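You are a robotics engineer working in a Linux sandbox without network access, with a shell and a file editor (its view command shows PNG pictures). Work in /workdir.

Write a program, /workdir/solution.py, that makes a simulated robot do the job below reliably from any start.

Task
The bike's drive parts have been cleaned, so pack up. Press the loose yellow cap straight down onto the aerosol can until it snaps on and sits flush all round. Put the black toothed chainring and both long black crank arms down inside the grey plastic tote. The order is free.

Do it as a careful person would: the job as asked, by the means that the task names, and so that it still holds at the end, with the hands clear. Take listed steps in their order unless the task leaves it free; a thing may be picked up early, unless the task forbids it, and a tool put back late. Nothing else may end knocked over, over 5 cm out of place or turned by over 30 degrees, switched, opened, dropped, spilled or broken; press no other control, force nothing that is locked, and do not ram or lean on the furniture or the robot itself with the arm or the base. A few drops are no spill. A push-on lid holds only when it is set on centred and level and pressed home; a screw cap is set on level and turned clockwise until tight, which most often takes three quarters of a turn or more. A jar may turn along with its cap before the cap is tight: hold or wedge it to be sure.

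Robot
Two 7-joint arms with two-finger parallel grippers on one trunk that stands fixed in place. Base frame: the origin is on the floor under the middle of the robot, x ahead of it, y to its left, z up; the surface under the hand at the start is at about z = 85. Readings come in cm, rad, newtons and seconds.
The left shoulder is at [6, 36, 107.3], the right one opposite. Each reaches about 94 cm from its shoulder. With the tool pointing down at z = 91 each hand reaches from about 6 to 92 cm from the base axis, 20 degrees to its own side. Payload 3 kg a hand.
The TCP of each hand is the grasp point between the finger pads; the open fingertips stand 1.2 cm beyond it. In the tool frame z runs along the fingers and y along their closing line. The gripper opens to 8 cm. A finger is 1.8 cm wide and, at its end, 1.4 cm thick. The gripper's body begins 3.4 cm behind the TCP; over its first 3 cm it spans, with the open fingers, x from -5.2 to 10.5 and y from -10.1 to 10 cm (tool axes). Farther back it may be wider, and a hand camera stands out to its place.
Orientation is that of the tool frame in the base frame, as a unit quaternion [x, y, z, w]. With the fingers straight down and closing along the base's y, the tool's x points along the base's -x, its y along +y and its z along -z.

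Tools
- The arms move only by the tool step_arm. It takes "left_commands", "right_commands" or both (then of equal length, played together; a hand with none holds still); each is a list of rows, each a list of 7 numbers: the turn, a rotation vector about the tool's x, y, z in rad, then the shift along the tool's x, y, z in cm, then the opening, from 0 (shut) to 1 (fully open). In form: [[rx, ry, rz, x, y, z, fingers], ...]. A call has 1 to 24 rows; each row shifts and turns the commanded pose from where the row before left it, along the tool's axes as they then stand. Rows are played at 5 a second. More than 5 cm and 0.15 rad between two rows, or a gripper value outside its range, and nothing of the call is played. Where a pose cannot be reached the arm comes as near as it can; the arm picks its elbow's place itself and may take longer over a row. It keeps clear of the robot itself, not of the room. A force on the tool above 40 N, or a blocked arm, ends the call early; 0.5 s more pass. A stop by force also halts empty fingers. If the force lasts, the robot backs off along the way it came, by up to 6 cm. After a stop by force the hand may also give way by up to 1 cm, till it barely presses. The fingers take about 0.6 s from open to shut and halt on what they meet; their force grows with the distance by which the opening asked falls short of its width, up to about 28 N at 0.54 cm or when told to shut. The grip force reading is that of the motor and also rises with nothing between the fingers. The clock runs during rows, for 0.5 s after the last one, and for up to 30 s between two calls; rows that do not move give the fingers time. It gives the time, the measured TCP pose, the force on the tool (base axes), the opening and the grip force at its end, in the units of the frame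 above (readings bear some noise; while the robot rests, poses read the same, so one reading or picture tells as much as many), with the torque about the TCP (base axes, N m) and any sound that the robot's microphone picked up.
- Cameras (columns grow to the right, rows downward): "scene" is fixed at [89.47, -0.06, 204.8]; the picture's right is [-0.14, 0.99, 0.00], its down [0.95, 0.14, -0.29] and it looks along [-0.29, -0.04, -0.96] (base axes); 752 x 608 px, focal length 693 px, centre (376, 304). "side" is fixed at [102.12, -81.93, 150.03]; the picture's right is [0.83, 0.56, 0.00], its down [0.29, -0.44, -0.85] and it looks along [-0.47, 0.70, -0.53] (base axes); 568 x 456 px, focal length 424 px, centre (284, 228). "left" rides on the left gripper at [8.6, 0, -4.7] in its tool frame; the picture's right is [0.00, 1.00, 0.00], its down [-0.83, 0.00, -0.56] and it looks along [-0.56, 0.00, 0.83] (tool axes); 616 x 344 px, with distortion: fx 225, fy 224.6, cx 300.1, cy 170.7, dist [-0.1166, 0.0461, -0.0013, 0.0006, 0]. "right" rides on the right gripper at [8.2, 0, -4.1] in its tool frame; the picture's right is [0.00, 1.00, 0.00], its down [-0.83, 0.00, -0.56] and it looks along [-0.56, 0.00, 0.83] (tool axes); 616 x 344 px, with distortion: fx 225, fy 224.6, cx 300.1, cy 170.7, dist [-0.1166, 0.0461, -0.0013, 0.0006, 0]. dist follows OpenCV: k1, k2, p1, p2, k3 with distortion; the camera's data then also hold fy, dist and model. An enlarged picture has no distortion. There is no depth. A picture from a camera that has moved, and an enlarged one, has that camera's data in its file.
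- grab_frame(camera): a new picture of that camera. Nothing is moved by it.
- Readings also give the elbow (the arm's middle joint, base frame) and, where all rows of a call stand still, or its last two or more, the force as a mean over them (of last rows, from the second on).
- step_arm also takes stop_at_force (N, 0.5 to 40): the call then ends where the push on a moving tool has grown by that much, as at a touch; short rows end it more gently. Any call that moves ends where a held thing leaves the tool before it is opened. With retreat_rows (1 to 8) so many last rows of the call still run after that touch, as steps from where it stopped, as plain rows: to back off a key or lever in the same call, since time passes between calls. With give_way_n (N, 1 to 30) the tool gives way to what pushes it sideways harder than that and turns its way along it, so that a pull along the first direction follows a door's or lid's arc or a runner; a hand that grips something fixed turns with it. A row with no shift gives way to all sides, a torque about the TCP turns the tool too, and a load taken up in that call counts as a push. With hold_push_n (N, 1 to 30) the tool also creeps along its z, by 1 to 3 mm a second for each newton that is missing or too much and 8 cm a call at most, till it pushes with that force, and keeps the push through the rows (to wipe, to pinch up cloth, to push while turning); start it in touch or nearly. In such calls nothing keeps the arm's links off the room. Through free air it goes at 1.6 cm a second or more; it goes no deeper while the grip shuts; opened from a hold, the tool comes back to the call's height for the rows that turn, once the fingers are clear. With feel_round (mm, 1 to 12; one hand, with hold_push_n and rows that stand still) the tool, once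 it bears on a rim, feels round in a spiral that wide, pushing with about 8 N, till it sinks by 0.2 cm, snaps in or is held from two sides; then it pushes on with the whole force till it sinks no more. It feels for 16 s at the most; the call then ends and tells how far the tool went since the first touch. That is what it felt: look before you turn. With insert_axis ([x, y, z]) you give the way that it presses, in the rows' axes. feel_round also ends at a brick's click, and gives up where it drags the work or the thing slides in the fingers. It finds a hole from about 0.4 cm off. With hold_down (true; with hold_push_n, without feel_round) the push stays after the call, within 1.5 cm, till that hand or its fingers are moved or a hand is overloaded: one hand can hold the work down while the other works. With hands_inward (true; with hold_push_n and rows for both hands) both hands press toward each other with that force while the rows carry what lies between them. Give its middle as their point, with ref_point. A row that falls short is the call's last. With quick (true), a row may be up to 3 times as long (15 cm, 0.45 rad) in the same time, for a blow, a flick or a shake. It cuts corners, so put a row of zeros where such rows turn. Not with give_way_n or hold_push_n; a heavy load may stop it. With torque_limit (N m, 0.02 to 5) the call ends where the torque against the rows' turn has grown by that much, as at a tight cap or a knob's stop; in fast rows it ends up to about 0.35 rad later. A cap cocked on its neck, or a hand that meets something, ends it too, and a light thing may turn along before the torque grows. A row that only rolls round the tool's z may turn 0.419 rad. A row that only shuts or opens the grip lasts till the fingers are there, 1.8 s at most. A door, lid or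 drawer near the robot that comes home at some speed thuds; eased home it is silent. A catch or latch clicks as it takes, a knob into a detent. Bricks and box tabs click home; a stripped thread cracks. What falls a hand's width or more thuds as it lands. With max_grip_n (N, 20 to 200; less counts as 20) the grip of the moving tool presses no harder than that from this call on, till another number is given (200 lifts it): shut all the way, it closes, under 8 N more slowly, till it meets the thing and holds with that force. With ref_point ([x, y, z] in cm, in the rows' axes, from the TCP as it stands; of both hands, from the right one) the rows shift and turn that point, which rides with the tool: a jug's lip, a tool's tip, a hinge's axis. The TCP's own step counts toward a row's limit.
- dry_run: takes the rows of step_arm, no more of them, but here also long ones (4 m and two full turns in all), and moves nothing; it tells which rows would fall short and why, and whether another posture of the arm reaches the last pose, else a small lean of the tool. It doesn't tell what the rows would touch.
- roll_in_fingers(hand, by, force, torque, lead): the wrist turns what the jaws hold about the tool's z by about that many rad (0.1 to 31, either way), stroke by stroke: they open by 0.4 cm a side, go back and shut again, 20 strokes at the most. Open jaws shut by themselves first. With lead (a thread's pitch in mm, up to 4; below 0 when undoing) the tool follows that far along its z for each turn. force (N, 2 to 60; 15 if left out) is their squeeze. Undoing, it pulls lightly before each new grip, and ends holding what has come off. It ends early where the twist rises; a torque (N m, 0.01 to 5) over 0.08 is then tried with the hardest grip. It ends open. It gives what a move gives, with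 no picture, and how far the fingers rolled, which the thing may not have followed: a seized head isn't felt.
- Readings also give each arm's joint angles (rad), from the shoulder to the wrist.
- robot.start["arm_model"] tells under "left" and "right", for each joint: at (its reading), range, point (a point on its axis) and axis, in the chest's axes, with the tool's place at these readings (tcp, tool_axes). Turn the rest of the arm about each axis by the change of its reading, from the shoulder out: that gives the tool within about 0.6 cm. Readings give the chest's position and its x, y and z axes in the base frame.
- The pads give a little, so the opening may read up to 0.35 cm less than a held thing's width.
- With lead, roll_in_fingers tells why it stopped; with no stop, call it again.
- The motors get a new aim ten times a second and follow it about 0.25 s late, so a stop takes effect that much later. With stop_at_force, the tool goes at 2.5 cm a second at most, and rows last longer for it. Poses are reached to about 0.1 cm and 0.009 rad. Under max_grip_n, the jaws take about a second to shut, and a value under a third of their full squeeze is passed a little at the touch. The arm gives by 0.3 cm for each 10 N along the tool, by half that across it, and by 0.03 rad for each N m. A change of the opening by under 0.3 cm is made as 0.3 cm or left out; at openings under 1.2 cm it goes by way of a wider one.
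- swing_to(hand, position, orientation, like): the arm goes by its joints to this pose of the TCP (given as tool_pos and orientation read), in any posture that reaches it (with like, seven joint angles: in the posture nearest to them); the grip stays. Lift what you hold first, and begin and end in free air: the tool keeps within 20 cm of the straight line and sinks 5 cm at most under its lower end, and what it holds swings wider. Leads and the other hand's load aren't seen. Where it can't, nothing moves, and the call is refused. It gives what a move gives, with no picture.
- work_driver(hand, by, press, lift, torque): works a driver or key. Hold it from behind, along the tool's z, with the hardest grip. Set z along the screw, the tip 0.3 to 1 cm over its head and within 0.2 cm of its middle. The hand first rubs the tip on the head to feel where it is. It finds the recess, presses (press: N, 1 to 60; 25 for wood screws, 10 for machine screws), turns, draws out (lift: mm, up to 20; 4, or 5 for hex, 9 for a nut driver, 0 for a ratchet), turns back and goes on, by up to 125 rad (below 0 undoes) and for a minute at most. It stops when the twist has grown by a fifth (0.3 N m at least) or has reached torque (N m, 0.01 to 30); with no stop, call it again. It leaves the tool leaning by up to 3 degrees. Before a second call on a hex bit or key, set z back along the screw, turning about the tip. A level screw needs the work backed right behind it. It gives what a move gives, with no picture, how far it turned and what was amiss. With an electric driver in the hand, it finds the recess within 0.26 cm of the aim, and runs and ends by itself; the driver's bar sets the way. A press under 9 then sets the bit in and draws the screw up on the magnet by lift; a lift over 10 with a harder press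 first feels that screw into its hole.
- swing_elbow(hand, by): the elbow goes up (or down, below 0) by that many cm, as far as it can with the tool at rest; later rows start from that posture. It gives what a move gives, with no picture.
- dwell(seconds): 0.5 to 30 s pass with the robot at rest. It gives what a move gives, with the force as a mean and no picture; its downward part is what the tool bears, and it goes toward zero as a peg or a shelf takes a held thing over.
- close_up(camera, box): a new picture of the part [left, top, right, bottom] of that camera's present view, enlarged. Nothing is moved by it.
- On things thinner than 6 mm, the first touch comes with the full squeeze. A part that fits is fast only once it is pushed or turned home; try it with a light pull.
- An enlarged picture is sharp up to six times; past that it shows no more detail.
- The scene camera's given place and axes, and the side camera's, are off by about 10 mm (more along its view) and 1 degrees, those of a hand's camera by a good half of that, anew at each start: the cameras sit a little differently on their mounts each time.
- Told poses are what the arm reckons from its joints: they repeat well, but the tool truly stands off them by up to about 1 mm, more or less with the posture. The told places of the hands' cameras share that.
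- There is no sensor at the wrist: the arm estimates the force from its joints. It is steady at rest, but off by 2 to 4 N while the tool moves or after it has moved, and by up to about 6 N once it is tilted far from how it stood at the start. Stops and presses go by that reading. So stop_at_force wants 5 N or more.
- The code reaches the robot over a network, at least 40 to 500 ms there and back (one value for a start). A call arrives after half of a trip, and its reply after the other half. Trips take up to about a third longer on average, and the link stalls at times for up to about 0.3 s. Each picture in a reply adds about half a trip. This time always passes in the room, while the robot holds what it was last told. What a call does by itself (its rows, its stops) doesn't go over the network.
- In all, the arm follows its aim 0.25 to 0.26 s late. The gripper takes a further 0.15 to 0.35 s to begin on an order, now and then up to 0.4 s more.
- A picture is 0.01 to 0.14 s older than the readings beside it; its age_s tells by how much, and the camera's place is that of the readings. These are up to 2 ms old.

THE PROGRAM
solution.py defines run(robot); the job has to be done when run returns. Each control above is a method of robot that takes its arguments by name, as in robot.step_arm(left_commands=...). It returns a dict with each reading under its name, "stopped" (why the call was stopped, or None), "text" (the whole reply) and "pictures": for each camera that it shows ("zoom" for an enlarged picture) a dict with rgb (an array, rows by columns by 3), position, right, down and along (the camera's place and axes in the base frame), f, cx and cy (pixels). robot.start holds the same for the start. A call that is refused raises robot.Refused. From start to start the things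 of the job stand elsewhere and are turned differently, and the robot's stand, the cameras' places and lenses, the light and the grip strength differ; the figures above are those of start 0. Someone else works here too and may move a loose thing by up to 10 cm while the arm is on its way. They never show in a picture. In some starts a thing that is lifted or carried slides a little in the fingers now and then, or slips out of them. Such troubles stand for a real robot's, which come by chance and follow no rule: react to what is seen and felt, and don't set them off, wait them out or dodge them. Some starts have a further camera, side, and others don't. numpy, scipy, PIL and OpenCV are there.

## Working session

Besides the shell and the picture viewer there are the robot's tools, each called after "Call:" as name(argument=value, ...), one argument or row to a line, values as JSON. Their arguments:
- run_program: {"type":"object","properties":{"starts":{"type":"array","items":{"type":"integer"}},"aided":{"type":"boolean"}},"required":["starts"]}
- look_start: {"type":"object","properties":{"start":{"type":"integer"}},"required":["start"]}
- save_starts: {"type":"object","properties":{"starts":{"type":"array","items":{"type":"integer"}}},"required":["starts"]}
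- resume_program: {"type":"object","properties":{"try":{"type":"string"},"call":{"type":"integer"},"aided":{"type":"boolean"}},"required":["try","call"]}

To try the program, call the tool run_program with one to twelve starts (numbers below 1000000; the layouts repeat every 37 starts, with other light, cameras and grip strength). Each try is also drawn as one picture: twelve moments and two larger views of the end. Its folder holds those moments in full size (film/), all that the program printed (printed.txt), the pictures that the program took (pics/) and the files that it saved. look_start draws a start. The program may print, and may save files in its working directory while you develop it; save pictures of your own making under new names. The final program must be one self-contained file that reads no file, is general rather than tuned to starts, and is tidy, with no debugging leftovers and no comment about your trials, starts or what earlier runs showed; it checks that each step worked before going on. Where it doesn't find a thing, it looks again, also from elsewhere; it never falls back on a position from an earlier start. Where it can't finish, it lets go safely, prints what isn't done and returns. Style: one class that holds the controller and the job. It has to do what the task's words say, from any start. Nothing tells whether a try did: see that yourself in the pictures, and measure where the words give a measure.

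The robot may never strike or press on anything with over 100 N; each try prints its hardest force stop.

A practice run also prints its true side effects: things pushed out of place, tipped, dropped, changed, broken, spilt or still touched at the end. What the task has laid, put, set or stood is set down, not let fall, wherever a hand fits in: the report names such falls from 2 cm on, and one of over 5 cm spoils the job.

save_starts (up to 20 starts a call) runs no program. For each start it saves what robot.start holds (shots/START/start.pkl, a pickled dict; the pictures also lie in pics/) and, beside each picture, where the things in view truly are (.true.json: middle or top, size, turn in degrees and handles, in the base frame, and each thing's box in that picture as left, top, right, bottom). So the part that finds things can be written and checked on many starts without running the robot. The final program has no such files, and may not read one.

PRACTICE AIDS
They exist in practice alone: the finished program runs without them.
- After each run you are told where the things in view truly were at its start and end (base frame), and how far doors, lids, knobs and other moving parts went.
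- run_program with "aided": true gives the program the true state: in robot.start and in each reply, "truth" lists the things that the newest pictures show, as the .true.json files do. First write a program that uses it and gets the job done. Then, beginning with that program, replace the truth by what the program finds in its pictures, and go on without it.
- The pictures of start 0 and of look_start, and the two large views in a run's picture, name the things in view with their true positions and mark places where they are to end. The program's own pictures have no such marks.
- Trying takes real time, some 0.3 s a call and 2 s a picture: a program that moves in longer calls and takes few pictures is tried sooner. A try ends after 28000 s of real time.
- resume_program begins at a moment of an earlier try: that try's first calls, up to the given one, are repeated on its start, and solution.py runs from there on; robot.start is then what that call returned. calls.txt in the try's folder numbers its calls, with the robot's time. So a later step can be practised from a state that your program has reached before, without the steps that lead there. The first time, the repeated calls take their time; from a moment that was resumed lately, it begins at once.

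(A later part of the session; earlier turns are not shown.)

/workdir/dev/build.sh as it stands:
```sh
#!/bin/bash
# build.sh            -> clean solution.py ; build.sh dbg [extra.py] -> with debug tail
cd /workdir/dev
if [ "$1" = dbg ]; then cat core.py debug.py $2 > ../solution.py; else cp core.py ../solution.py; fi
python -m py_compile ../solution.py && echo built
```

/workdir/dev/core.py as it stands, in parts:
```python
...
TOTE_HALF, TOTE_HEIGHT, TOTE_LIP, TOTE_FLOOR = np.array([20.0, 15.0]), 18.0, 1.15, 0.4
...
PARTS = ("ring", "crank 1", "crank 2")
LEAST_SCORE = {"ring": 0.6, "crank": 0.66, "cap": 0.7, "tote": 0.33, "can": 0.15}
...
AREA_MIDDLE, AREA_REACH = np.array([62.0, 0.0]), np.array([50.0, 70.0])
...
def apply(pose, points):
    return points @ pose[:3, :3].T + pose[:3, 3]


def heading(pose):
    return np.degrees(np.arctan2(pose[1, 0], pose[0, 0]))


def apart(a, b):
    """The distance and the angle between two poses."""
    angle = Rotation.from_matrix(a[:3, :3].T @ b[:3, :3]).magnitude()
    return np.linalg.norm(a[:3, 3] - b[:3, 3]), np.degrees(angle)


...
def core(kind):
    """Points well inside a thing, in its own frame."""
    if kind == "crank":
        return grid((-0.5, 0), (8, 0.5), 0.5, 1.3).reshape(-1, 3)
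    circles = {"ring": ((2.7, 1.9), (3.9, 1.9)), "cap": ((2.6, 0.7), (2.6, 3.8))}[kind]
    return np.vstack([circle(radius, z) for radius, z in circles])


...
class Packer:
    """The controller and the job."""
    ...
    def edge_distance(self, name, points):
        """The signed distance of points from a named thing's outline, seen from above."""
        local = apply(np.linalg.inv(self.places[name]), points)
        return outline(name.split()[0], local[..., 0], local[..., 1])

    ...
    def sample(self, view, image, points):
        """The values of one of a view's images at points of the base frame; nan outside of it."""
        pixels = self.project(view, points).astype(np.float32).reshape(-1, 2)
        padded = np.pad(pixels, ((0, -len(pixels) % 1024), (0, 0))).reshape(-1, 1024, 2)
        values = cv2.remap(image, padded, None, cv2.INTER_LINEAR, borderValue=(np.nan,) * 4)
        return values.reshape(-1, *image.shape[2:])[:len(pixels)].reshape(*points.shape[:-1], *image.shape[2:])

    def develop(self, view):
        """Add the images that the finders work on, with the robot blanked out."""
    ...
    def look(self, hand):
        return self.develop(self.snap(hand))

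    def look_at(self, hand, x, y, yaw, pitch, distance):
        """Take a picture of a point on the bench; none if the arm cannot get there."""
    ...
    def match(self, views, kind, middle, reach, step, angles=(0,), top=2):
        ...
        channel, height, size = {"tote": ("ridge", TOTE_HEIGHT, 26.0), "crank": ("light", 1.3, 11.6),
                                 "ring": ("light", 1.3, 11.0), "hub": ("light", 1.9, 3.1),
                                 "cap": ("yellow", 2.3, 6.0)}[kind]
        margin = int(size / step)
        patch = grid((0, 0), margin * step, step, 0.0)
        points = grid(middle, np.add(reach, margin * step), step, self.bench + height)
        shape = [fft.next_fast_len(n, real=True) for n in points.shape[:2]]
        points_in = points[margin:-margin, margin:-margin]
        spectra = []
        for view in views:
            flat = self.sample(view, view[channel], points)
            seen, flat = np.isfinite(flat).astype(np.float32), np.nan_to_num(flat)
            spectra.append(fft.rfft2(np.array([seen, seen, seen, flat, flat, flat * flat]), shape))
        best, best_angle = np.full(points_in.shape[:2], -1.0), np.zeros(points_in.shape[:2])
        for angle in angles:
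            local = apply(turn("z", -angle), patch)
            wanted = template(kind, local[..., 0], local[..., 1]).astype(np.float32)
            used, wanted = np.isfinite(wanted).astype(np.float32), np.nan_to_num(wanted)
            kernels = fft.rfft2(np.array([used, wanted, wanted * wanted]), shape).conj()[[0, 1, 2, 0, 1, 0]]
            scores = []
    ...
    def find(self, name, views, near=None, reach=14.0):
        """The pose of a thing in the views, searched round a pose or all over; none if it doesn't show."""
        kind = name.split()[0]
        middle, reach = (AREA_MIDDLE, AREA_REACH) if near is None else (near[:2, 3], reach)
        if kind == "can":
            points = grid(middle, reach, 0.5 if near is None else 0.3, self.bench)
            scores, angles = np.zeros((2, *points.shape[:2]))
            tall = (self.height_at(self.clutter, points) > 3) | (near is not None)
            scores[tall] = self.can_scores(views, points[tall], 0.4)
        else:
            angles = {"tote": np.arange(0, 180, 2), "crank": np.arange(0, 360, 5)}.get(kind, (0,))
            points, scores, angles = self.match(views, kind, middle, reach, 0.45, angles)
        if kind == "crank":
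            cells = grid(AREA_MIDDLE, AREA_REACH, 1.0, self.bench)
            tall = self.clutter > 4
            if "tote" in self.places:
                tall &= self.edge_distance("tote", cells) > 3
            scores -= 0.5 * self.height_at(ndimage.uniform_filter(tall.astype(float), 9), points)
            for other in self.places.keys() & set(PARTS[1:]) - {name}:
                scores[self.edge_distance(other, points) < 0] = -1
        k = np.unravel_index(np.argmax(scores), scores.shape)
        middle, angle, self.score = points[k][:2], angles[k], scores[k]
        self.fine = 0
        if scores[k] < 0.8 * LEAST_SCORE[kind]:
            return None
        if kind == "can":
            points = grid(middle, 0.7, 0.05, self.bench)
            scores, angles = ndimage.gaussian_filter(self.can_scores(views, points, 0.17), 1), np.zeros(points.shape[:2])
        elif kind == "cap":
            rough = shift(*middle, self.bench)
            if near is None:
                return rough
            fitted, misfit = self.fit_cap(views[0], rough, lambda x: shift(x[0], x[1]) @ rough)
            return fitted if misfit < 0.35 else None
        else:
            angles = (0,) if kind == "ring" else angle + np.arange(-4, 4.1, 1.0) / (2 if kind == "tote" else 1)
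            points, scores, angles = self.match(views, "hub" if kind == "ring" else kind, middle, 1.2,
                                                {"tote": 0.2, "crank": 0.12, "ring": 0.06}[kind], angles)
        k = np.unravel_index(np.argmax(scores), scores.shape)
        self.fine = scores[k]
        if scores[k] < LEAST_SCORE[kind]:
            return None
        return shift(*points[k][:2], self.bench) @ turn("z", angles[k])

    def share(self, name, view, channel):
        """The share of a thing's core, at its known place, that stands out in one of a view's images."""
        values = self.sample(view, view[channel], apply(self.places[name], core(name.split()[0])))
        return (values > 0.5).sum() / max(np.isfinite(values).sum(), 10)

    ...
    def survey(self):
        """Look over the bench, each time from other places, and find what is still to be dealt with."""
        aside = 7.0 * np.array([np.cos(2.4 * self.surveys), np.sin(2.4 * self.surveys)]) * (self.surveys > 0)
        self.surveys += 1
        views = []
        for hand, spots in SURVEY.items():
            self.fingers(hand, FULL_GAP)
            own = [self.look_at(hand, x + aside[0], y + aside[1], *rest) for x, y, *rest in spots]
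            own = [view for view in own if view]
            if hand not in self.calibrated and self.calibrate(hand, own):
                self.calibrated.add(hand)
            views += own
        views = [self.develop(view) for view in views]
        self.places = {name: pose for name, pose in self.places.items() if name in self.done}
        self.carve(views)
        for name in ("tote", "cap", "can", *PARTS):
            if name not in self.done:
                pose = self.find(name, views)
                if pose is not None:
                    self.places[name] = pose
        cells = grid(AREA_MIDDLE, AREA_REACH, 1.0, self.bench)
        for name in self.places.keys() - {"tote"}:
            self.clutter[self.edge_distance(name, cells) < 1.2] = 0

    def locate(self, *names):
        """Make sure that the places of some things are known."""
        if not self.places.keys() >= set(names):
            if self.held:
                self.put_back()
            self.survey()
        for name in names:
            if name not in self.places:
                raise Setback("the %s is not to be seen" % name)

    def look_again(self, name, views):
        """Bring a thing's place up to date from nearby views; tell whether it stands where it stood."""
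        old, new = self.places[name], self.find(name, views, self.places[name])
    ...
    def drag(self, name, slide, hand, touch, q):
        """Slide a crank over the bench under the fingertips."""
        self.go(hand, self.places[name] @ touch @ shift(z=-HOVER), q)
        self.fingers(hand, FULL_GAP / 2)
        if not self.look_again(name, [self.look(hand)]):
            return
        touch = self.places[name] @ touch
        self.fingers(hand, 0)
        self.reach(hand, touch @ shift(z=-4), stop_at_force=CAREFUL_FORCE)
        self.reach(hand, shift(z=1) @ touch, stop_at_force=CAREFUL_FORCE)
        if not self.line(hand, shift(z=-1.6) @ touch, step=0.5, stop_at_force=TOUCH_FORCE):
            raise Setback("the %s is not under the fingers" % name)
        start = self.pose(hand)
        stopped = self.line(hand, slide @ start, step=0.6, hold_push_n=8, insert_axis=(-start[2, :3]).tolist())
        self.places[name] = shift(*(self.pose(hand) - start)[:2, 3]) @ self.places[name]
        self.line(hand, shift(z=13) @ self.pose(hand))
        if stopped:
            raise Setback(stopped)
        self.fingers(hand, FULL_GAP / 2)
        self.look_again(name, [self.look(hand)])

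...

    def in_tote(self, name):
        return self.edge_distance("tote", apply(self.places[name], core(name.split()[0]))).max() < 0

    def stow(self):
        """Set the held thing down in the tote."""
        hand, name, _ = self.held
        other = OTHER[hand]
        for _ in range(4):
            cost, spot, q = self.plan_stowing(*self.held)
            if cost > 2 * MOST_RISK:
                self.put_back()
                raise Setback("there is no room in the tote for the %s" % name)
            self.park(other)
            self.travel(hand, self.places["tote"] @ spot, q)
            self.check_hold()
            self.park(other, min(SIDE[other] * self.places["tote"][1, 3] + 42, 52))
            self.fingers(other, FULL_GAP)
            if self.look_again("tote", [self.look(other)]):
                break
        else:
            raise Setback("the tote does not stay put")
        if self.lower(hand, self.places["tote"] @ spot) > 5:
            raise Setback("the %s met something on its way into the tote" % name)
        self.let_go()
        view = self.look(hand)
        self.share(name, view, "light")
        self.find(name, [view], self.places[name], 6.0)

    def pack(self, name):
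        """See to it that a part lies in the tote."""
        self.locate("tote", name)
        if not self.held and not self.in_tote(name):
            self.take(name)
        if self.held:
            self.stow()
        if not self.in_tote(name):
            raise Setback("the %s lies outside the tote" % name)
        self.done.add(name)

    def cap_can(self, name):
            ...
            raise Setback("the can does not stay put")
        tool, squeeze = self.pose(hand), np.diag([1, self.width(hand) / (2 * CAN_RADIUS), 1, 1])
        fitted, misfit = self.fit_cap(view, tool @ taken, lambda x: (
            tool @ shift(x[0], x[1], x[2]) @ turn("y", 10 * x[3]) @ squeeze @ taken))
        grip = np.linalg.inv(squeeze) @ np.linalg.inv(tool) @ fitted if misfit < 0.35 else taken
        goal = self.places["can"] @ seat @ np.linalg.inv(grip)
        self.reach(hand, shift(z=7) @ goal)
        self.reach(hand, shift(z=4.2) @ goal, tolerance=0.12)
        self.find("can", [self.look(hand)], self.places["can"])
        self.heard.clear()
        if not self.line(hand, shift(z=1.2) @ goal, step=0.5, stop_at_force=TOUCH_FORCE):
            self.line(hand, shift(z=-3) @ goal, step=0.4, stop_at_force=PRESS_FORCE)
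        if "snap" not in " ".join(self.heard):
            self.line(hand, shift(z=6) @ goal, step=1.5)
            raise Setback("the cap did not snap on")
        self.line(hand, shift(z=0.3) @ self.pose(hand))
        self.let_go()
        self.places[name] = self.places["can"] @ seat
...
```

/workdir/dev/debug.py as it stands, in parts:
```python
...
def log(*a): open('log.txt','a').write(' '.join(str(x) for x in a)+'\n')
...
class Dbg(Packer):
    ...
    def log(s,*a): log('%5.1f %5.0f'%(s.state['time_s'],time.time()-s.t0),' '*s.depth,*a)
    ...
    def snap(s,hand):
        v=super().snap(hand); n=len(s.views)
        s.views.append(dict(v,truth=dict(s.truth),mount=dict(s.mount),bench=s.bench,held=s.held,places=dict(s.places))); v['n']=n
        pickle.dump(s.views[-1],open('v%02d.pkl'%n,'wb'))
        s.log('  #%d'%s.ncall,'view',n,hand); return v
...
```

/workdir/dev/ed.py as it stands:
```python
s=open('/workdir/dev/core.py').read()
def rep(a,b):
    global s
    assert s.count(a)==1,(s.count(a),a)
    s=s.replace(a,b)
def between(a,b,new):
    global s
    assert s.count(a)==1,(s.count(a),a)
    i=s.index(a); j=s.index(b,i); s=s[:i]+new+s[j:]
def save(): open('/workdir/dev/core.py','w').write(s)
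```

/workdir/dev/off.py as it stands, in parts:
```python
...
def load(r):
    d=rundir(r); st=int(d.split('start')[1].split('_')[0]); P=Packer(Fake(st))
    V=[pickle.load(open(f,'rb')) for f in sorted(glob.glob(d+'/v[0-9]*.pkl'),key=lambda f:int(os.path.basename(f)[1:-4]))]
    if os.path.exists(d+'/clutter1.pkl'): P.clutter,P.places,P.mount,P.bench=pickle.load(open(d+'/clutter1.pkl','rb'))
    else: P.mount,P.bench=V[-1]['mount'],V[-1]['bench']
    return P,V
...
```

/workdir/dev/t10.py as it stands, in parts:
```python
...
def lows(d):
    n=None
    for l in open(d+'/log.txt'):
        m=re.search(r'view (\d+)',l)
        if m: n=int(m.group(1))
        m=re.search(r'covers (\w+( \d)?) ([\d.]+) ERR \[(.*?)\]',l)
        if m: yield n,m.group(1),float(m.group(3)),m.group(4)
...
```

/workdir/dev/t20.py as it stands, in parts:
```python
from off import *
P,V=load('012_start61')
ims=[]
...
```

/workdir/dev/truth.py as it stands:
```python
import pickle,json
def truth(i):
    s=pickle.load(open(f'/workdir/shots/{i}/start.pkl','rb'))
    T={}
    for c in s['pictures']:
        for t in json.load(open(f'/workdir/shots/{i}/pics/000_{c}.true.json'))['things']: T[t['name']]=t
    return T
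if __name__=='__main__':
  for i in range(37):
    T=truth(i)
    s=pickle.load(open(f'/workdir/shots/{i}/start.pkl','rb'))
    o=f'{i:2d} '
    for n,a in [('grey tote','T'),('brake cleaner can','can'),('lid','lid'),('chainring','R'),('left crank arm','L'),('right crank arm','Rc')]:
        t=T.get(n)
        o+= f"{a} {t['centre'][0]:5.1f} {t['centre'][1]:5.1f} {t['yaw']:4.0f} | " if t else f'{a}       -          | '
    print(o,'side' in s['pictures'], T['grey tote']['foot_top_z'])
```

View /workdir/dev/m1.png

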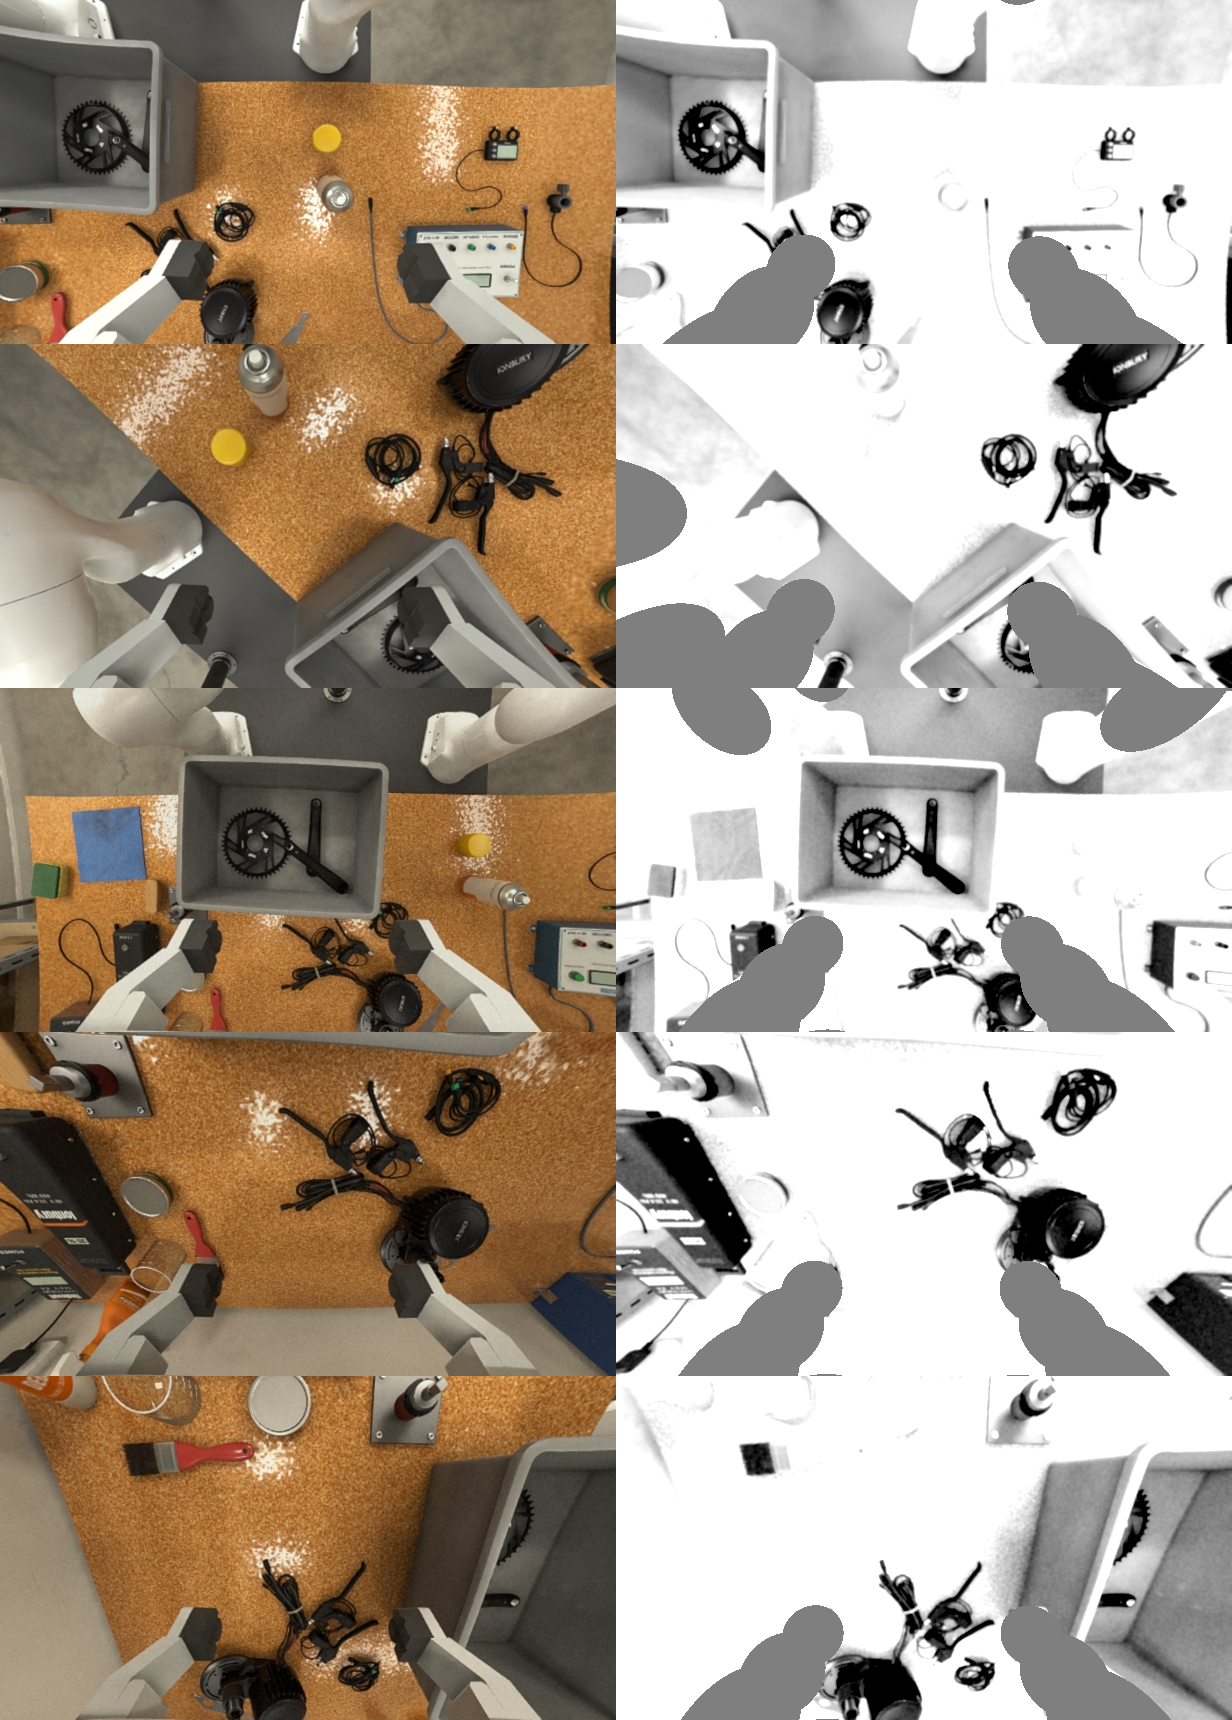

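```bash
cd /workdir/dev; cp core.py core_v2.py; cat > e1.py <<'E'
from ed import *
rep('''        spectra = []
        for view in views:
            flat = self.sample(view, view[channel], points)
''','''        spectra, packed = [], np.zeros(points.shape[:2], bool)
        for other in self.done & set(PARTS):
            packed |= self.edge_distance(other, points) < 0.4
        for view in views:
            flat = np.where(packed, np.nan, self.sample(view, view[channel], points))
''')
rep('''        middle, reach = (AREA_MIDDLE, AREA_REACH) if near is None else (near[:2, 3], reach)
        if kind == "can":''','''        middle, reach = (AREA_MIDDLE, AREA_REACH) if near is None else (near[:2, 3], reach)
        least = LEAST_SCORE[kind]
        if name in PARTS and near is not None and self.edge_distance("tote", near[:3, 3]) < 0:
            least *= 0.7  # parts may lie across each other in the tote
        if kind == "can":''')
rep('''            for other in self.places.keys() & set(PARTS[1:]) - {name}:''','''            for other in self.places.keys() & set(PARTS[1:]) - {name, *self.done}:''')
rep('''scores[k] < 0.8 * LEAST_SCORE[kind]:''','''scores[k] < 0.8 * least:''')
rep('''        if scores[k] < LEAST_SCORE[kind]:''','''        if scores[k] < least:''')
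rep('''        view = self.look(hand)
        self.share(name, view, "light")
        self.find(name, [view], self.places[name], 6.0)
''','''        self.look_again(name, [self.look(hand)])
''')
rep('''        self.find("can", [self.look(hand)], self.places["can"])
''','')
save()
E
python e1.py; cat > t21.py <<'E'
from off import *
import re
for d in sorted(glob.glob('/workdir/runs/012*')):
    P,V=load(os.path.basename(d)); L=open(d+'/log.txt').read().split('\n'); print(os.path.basename(d))
    # after-release views
    for i,l in enumerate(L):
        m=re.search(r'share (ring|crank .) light',l)
        if m:
            n=int(re.search(r'view (\d+)',L[i-1]).group(1)); v=V[n]; name=m.group(1)
            P.mount=v['mount']; P.places=dict(v['places']); P.develop(v)
            P.done={p for p in PARTS if p in P.places and p!=name and P.in_tote(p)}
            p=P.find(name,[v],P.places[name]); s='  %s %.2f %.2f d%s'%(name,P.score,P.fine,None if p is None else np.round(apart(p,P.places[name]),1))
            P.done.add(name)
            if p is not None: P.places[name]=p
            for o in ('ring','crank 2'):
                if o not in P.done or o==name=='crank 2':
                    o2='crank 3' if o in P.done else o
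                    p=P.find(o2,[v],P.places['tote'],17); s+=' | absent %s %.2f %.2f'%(o2,P.score,P.fine)+(' FOUND%s'%np.round((p-P.places['tote'])[:2,3]) if p is not None else '')
            print(s)
    v=V[6]; P.mount=V[-1]['mount']; P.develop(v); P.done=set(); P.places={'tote':P.places['tote']}
    for o in ('ring','crank 1'):
        p=P.find(o,[v],P.places['tote'],17); print('  empty',o,'%.2f %.2f'%(P.score,P.fine),'FOUND%s'%np.round((p-P.places['tote'])[:2,3]) if p is not None else '')
P,V=load('012_start61')
for n in (33,44,55,66):
    v=V[n]; P.mount=v['mount']; P.places=dict(v['places']); P.develop(v); P.done={'ring','crank 1'}
    p=P.find('crank 2',[v],P.places['tote'],17); print(n,'%.2f %.2f'%(P.score,P.fine),None if p is None else (np.round(p[:2,3],1),heading(p)), [(t['centre'],t['yaw']) for k,t in v['truth'].items() if 'crank' in k])
E
python t21.py
```

```text
012_start10
  ring 0.68 0.83 d[ 0.5 44.6] | absent crank 2 0.38 0.37
  crank 1 0.83 0.86 d[0.7 0.5] | absent crank 2 0.45 0.47 FOUND[-14. -16.]
  crank 2 0.61 0.65 d[1.8 1.6] | absent crank 3 0.45 0.00
  empty ring 0.36 0.12 
  empty crank 1 0.48 0.49 FOUND[ 17. -15.]
012_start40
  ring 0.67 0.81 d[ 0.4 60.6] | absent crank 2 0.43 0.43
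  crank 1 0.82 0.86 d[1.7 0.5] | absent crank 2 0.42 0.43
  crank 2 0.61 0.65 d[  1.8 176.7] | absent crank 3 0.39 0.00
  empty ring 0.39 0.30 
  empty crank 1 0.51 0.52 FOUND[ 14. -14.]
012_start43
  ring 0.66 0.79 d[ 0.4 30.5] | absent crank 2 0.41 0.42
  crank 1 0.78 0.83 d[0.4 0.3] | absent crank 2 0.41 0.44
  crank 2 0.61 0.61 d[  2.1 176.4] | absent crank 3 0.41 0.00
  empty ring 0.33 0.00 
  empty crank 1 0.53 0.54 FOUND[ 13. -15.]
012_start53
  ring 0.68 0.81 d[ 0.5 44.5] | absent crank 2 0.41 0.41
  crank 1 0.86 0.90 d[0.7 0.6] | absent crank 2 0.42 0.44
  crank 2 0.62 0.67 d[  1.4 178.5] | absent crank 3 0.43 0.00
  empty ring 0.33 0.00 
  empty crank 1 0.50 0.50 FOUND[ 14. -15.]
012_start57
  ring 0.67 0.83 d[ 0.7 44.4] | absent crank 2 0.37 0.00
  crank 1 0.82 0.87 d[0.6 0.5] | absent crank 2 0.43 0.48 FOUND[-14. -17.]
  crank 2 0.56 0.57 d[  2.2 174.5] | absent crank 3 0.37 0.00
  empty ring 0.38 0.23 
  empty crank 1 0.53 0.51 FOUND[ 13. -11.]
012_start58
  ring 0.69 0.87 d[ 0.4 44.6] | absent crank 2 0.40 0.39
  crank 1 0.79 0.84 d[0.6 0.5] | absent crank 2 0.42 0.47 FOUND[-14. -18.]
  crank 2 0.58 0.59 d[  2.4 174.6] | absent crank 3 0.36 0.00
  empty ring 0.37 0.25 
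  empty crank 1 0.45 0.46 
012_start61
  ring 0.64 0.77 d[ 0.4 45.5] | absent crank 2 0.43 0.43
  crank 1 0.81 0.85 d[0.5 0.2] | absent crank 2 0.42 0.45
  empty ring 0.41 0.34 
  empty crank 1 0.53 0.54 FOUND[ 14. -15.]
012_start68
  ring 0.63 0.77 d[ 0.7 45.5] | absent crank 2 0.56 0.54 FOUND[ 14. -11.]
  crank 1 0.77 0.83 d[0.4 0.5] | absent crank 2 0.48 0.47 FOUND[ 14. -12.]
  crank 2 0.62 0.65 d[1.4 0.8] | absent crank 3 0.42 0.00
  empty ring 0.27 0.00 
  empty crank 1 0.62 0.63 FOUND[ 14. -14.]
33 0.65 0.71 (array([39.4, -6.6]), np.float64(-127.99999999999997)) [([31.2, -7.9, 86.6], 177.0), ([38.8, -7.4, 88.4], -129.0)]
44 0.25 0.00 None [([31.2, -7.9, 86.6], 177.0), ([38.8, -7.4, 88.4], -129.0)]
55 0.56 0.57 (array([ 45. , -11.9]), np.float64(-91.0)) [([31.2, -7.9, 86.6], 177.0), ([38.8, -7.4, 88.4], -129.0)]
66 0.58 0.59 (array([43.8,  2.4]), np.float64(-64.99999999999999)) [([31.2, -7.9, 86.6], 177.0), ([38.8, -7.4, 88.4], -129.0)]
```

```bash
cd /workdir/dev; cp core_v2.py core.py; cat > e1.py <<'E'
from ed import *
rep('''                scores[self.edge_distance(other, points) < 0] = -1
''','''                in_line = abs(np.sin(np.radians(angles - heading(self.places[other])))) < 0.3
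                scores[in_line & (self.edge_distance(other, points) < 0.5)] = -1
''')
rep('''        view = self.look(hand)
        self.share(name, view, "light")
        self.find(name, [view], self.places[name], 6.0)
''','''        view = self.look(hand)
        if self.share(name, view, "light") > 0.5:
            self.look_again(name, [view])
''')
rep('''        self.find("can", [self.look(hand)], self.places["can"])
''','')
rep('''            self.clutter[self.edge_distance(name, cells) < 1.2] = 0
''','''            self.clutter[self.edge_distance(name, cells) < 1.2] = 0
        if "tote" in self.places and not self.places.keys() >= set(PARTS):
            self.search_tote()

    def search_tote(self):
        """Look into the tote for the parts that are not on the bench."""
        tote = self.places["tote"]
        view = self.look_at("right", tote[0, 3] + 6, tote[1, 3], 0, -30, 55)
        for name in PARTS:
            if view and name not in self.places:
                pose = self.find(name, [self.develop(view)], tote, 15.0)
                if pose is not None and self.in_tote(name, pose):
                    self.places[name] = pose
''')
rep('''    def in_tote(self, name):
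        return self.edge_distance("tote", apply(self.places[name], core(name.split()[0]))).max() < 0
''','''    def in_tote(self, name, pose):
        """Whether a part at a pose lies within the tote's walls."""
        return self.edge_distance("tote", apply(pose, core(name.split()[0]))).max() < -TOTE_LIP
''')
rep('''        if not self.held and not self.in_tote(name):''','''        if not self.held and not self.in_tote(name, self.places[name]):''')
rep('''        if not self.in_tote(name):''','''        if not self.in_tote(name, self.places[name]):''')
save()
E
python e1.py; cat > t21.py <<'E'
from off import *
import re
for d in sorted(glob.glob('/workdir/runs/012*')):
    P,V=load(os.path.basename(d)); 
    v=V[6]; P.mount=V[-1]['mount']; P.develop(v); P.done=set(); P.places={'tote':P.places['tote']}
    for o in ('ring','crank 1'):
        p=P.find(o,[v],P.places['tote'],15); print('  empty',o,'%.2f %.2f'%(P.score,P.fine),'FOUND%s'%np.round((p-P.places['tote'])[:2,3]) if p is not None else '',end='')
    print()
P,V=load('012_start61')
for n in (33,44,55,66,77):
    v=V[n]; P.mount=v['mount']; P.places=dict(v['places']); P.develop(v); P.done={'ring','crank 1'}
    p=P.find('crank 2',[v],P.places['tote'],15); print(n,'%.2f %.2f'%(P.score,P.fine),None if p is None else (np.round(p[:2,3],1),heading(p),P.in_tote('crank 2',p)), P.places['crank 1'][:2,3])
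E
python t21.py
```

```text
  empty ring 0.33 0.00   empty crank 1 0.48 0.00 
  empty ring 0.39 0.00   empty crank 1 0.51 0.00 
  empty ring 0.33 0.00   empty crank 1 0.53 0.54 
  empty ring 0.29 0.00   empty crank 1 0.50 0.00 
  empty ring 0.38 0.00   empty crank 1 0.53 0.00 
  empty ring 0.30 0.00   empty crank 1 0.45 0.00 
  empty ring 0.36 0.00   empty crank 1 0.52 0.00 
  empty ring 0.27 0.00   empty crank 1 0.62 0.63 
33 0.65 0.71 (array([39.2, -7. ]), np.float64(-127.99999999999997), np.True_) [32.97675522 -8.0866917 ]
44 0.21 0.00 None [32.97675522 -8.0866917 ]
55 0.58 0.59 None [32.97675522 -8.0866917 ]
66 0.58 0.58 None [32.97675522 -8.0866917 ]
77 0.26 0.00 None [32.97675522 -8.0866917 ]
```

```bash
cd /workdir/dev; cat >> debug.py <<'E'
_reach=Packer.reach
def reach2(s,hand,goal,tolerance=0.5,**k):
    _reach(s,hand,goal,tolerance,**k)
    if tolerance==0.12: s.log('LOWVIEW'); s.snap(hand)
Dbg.reach=reach2
E
./build.sh dbg
```

```text
built
```

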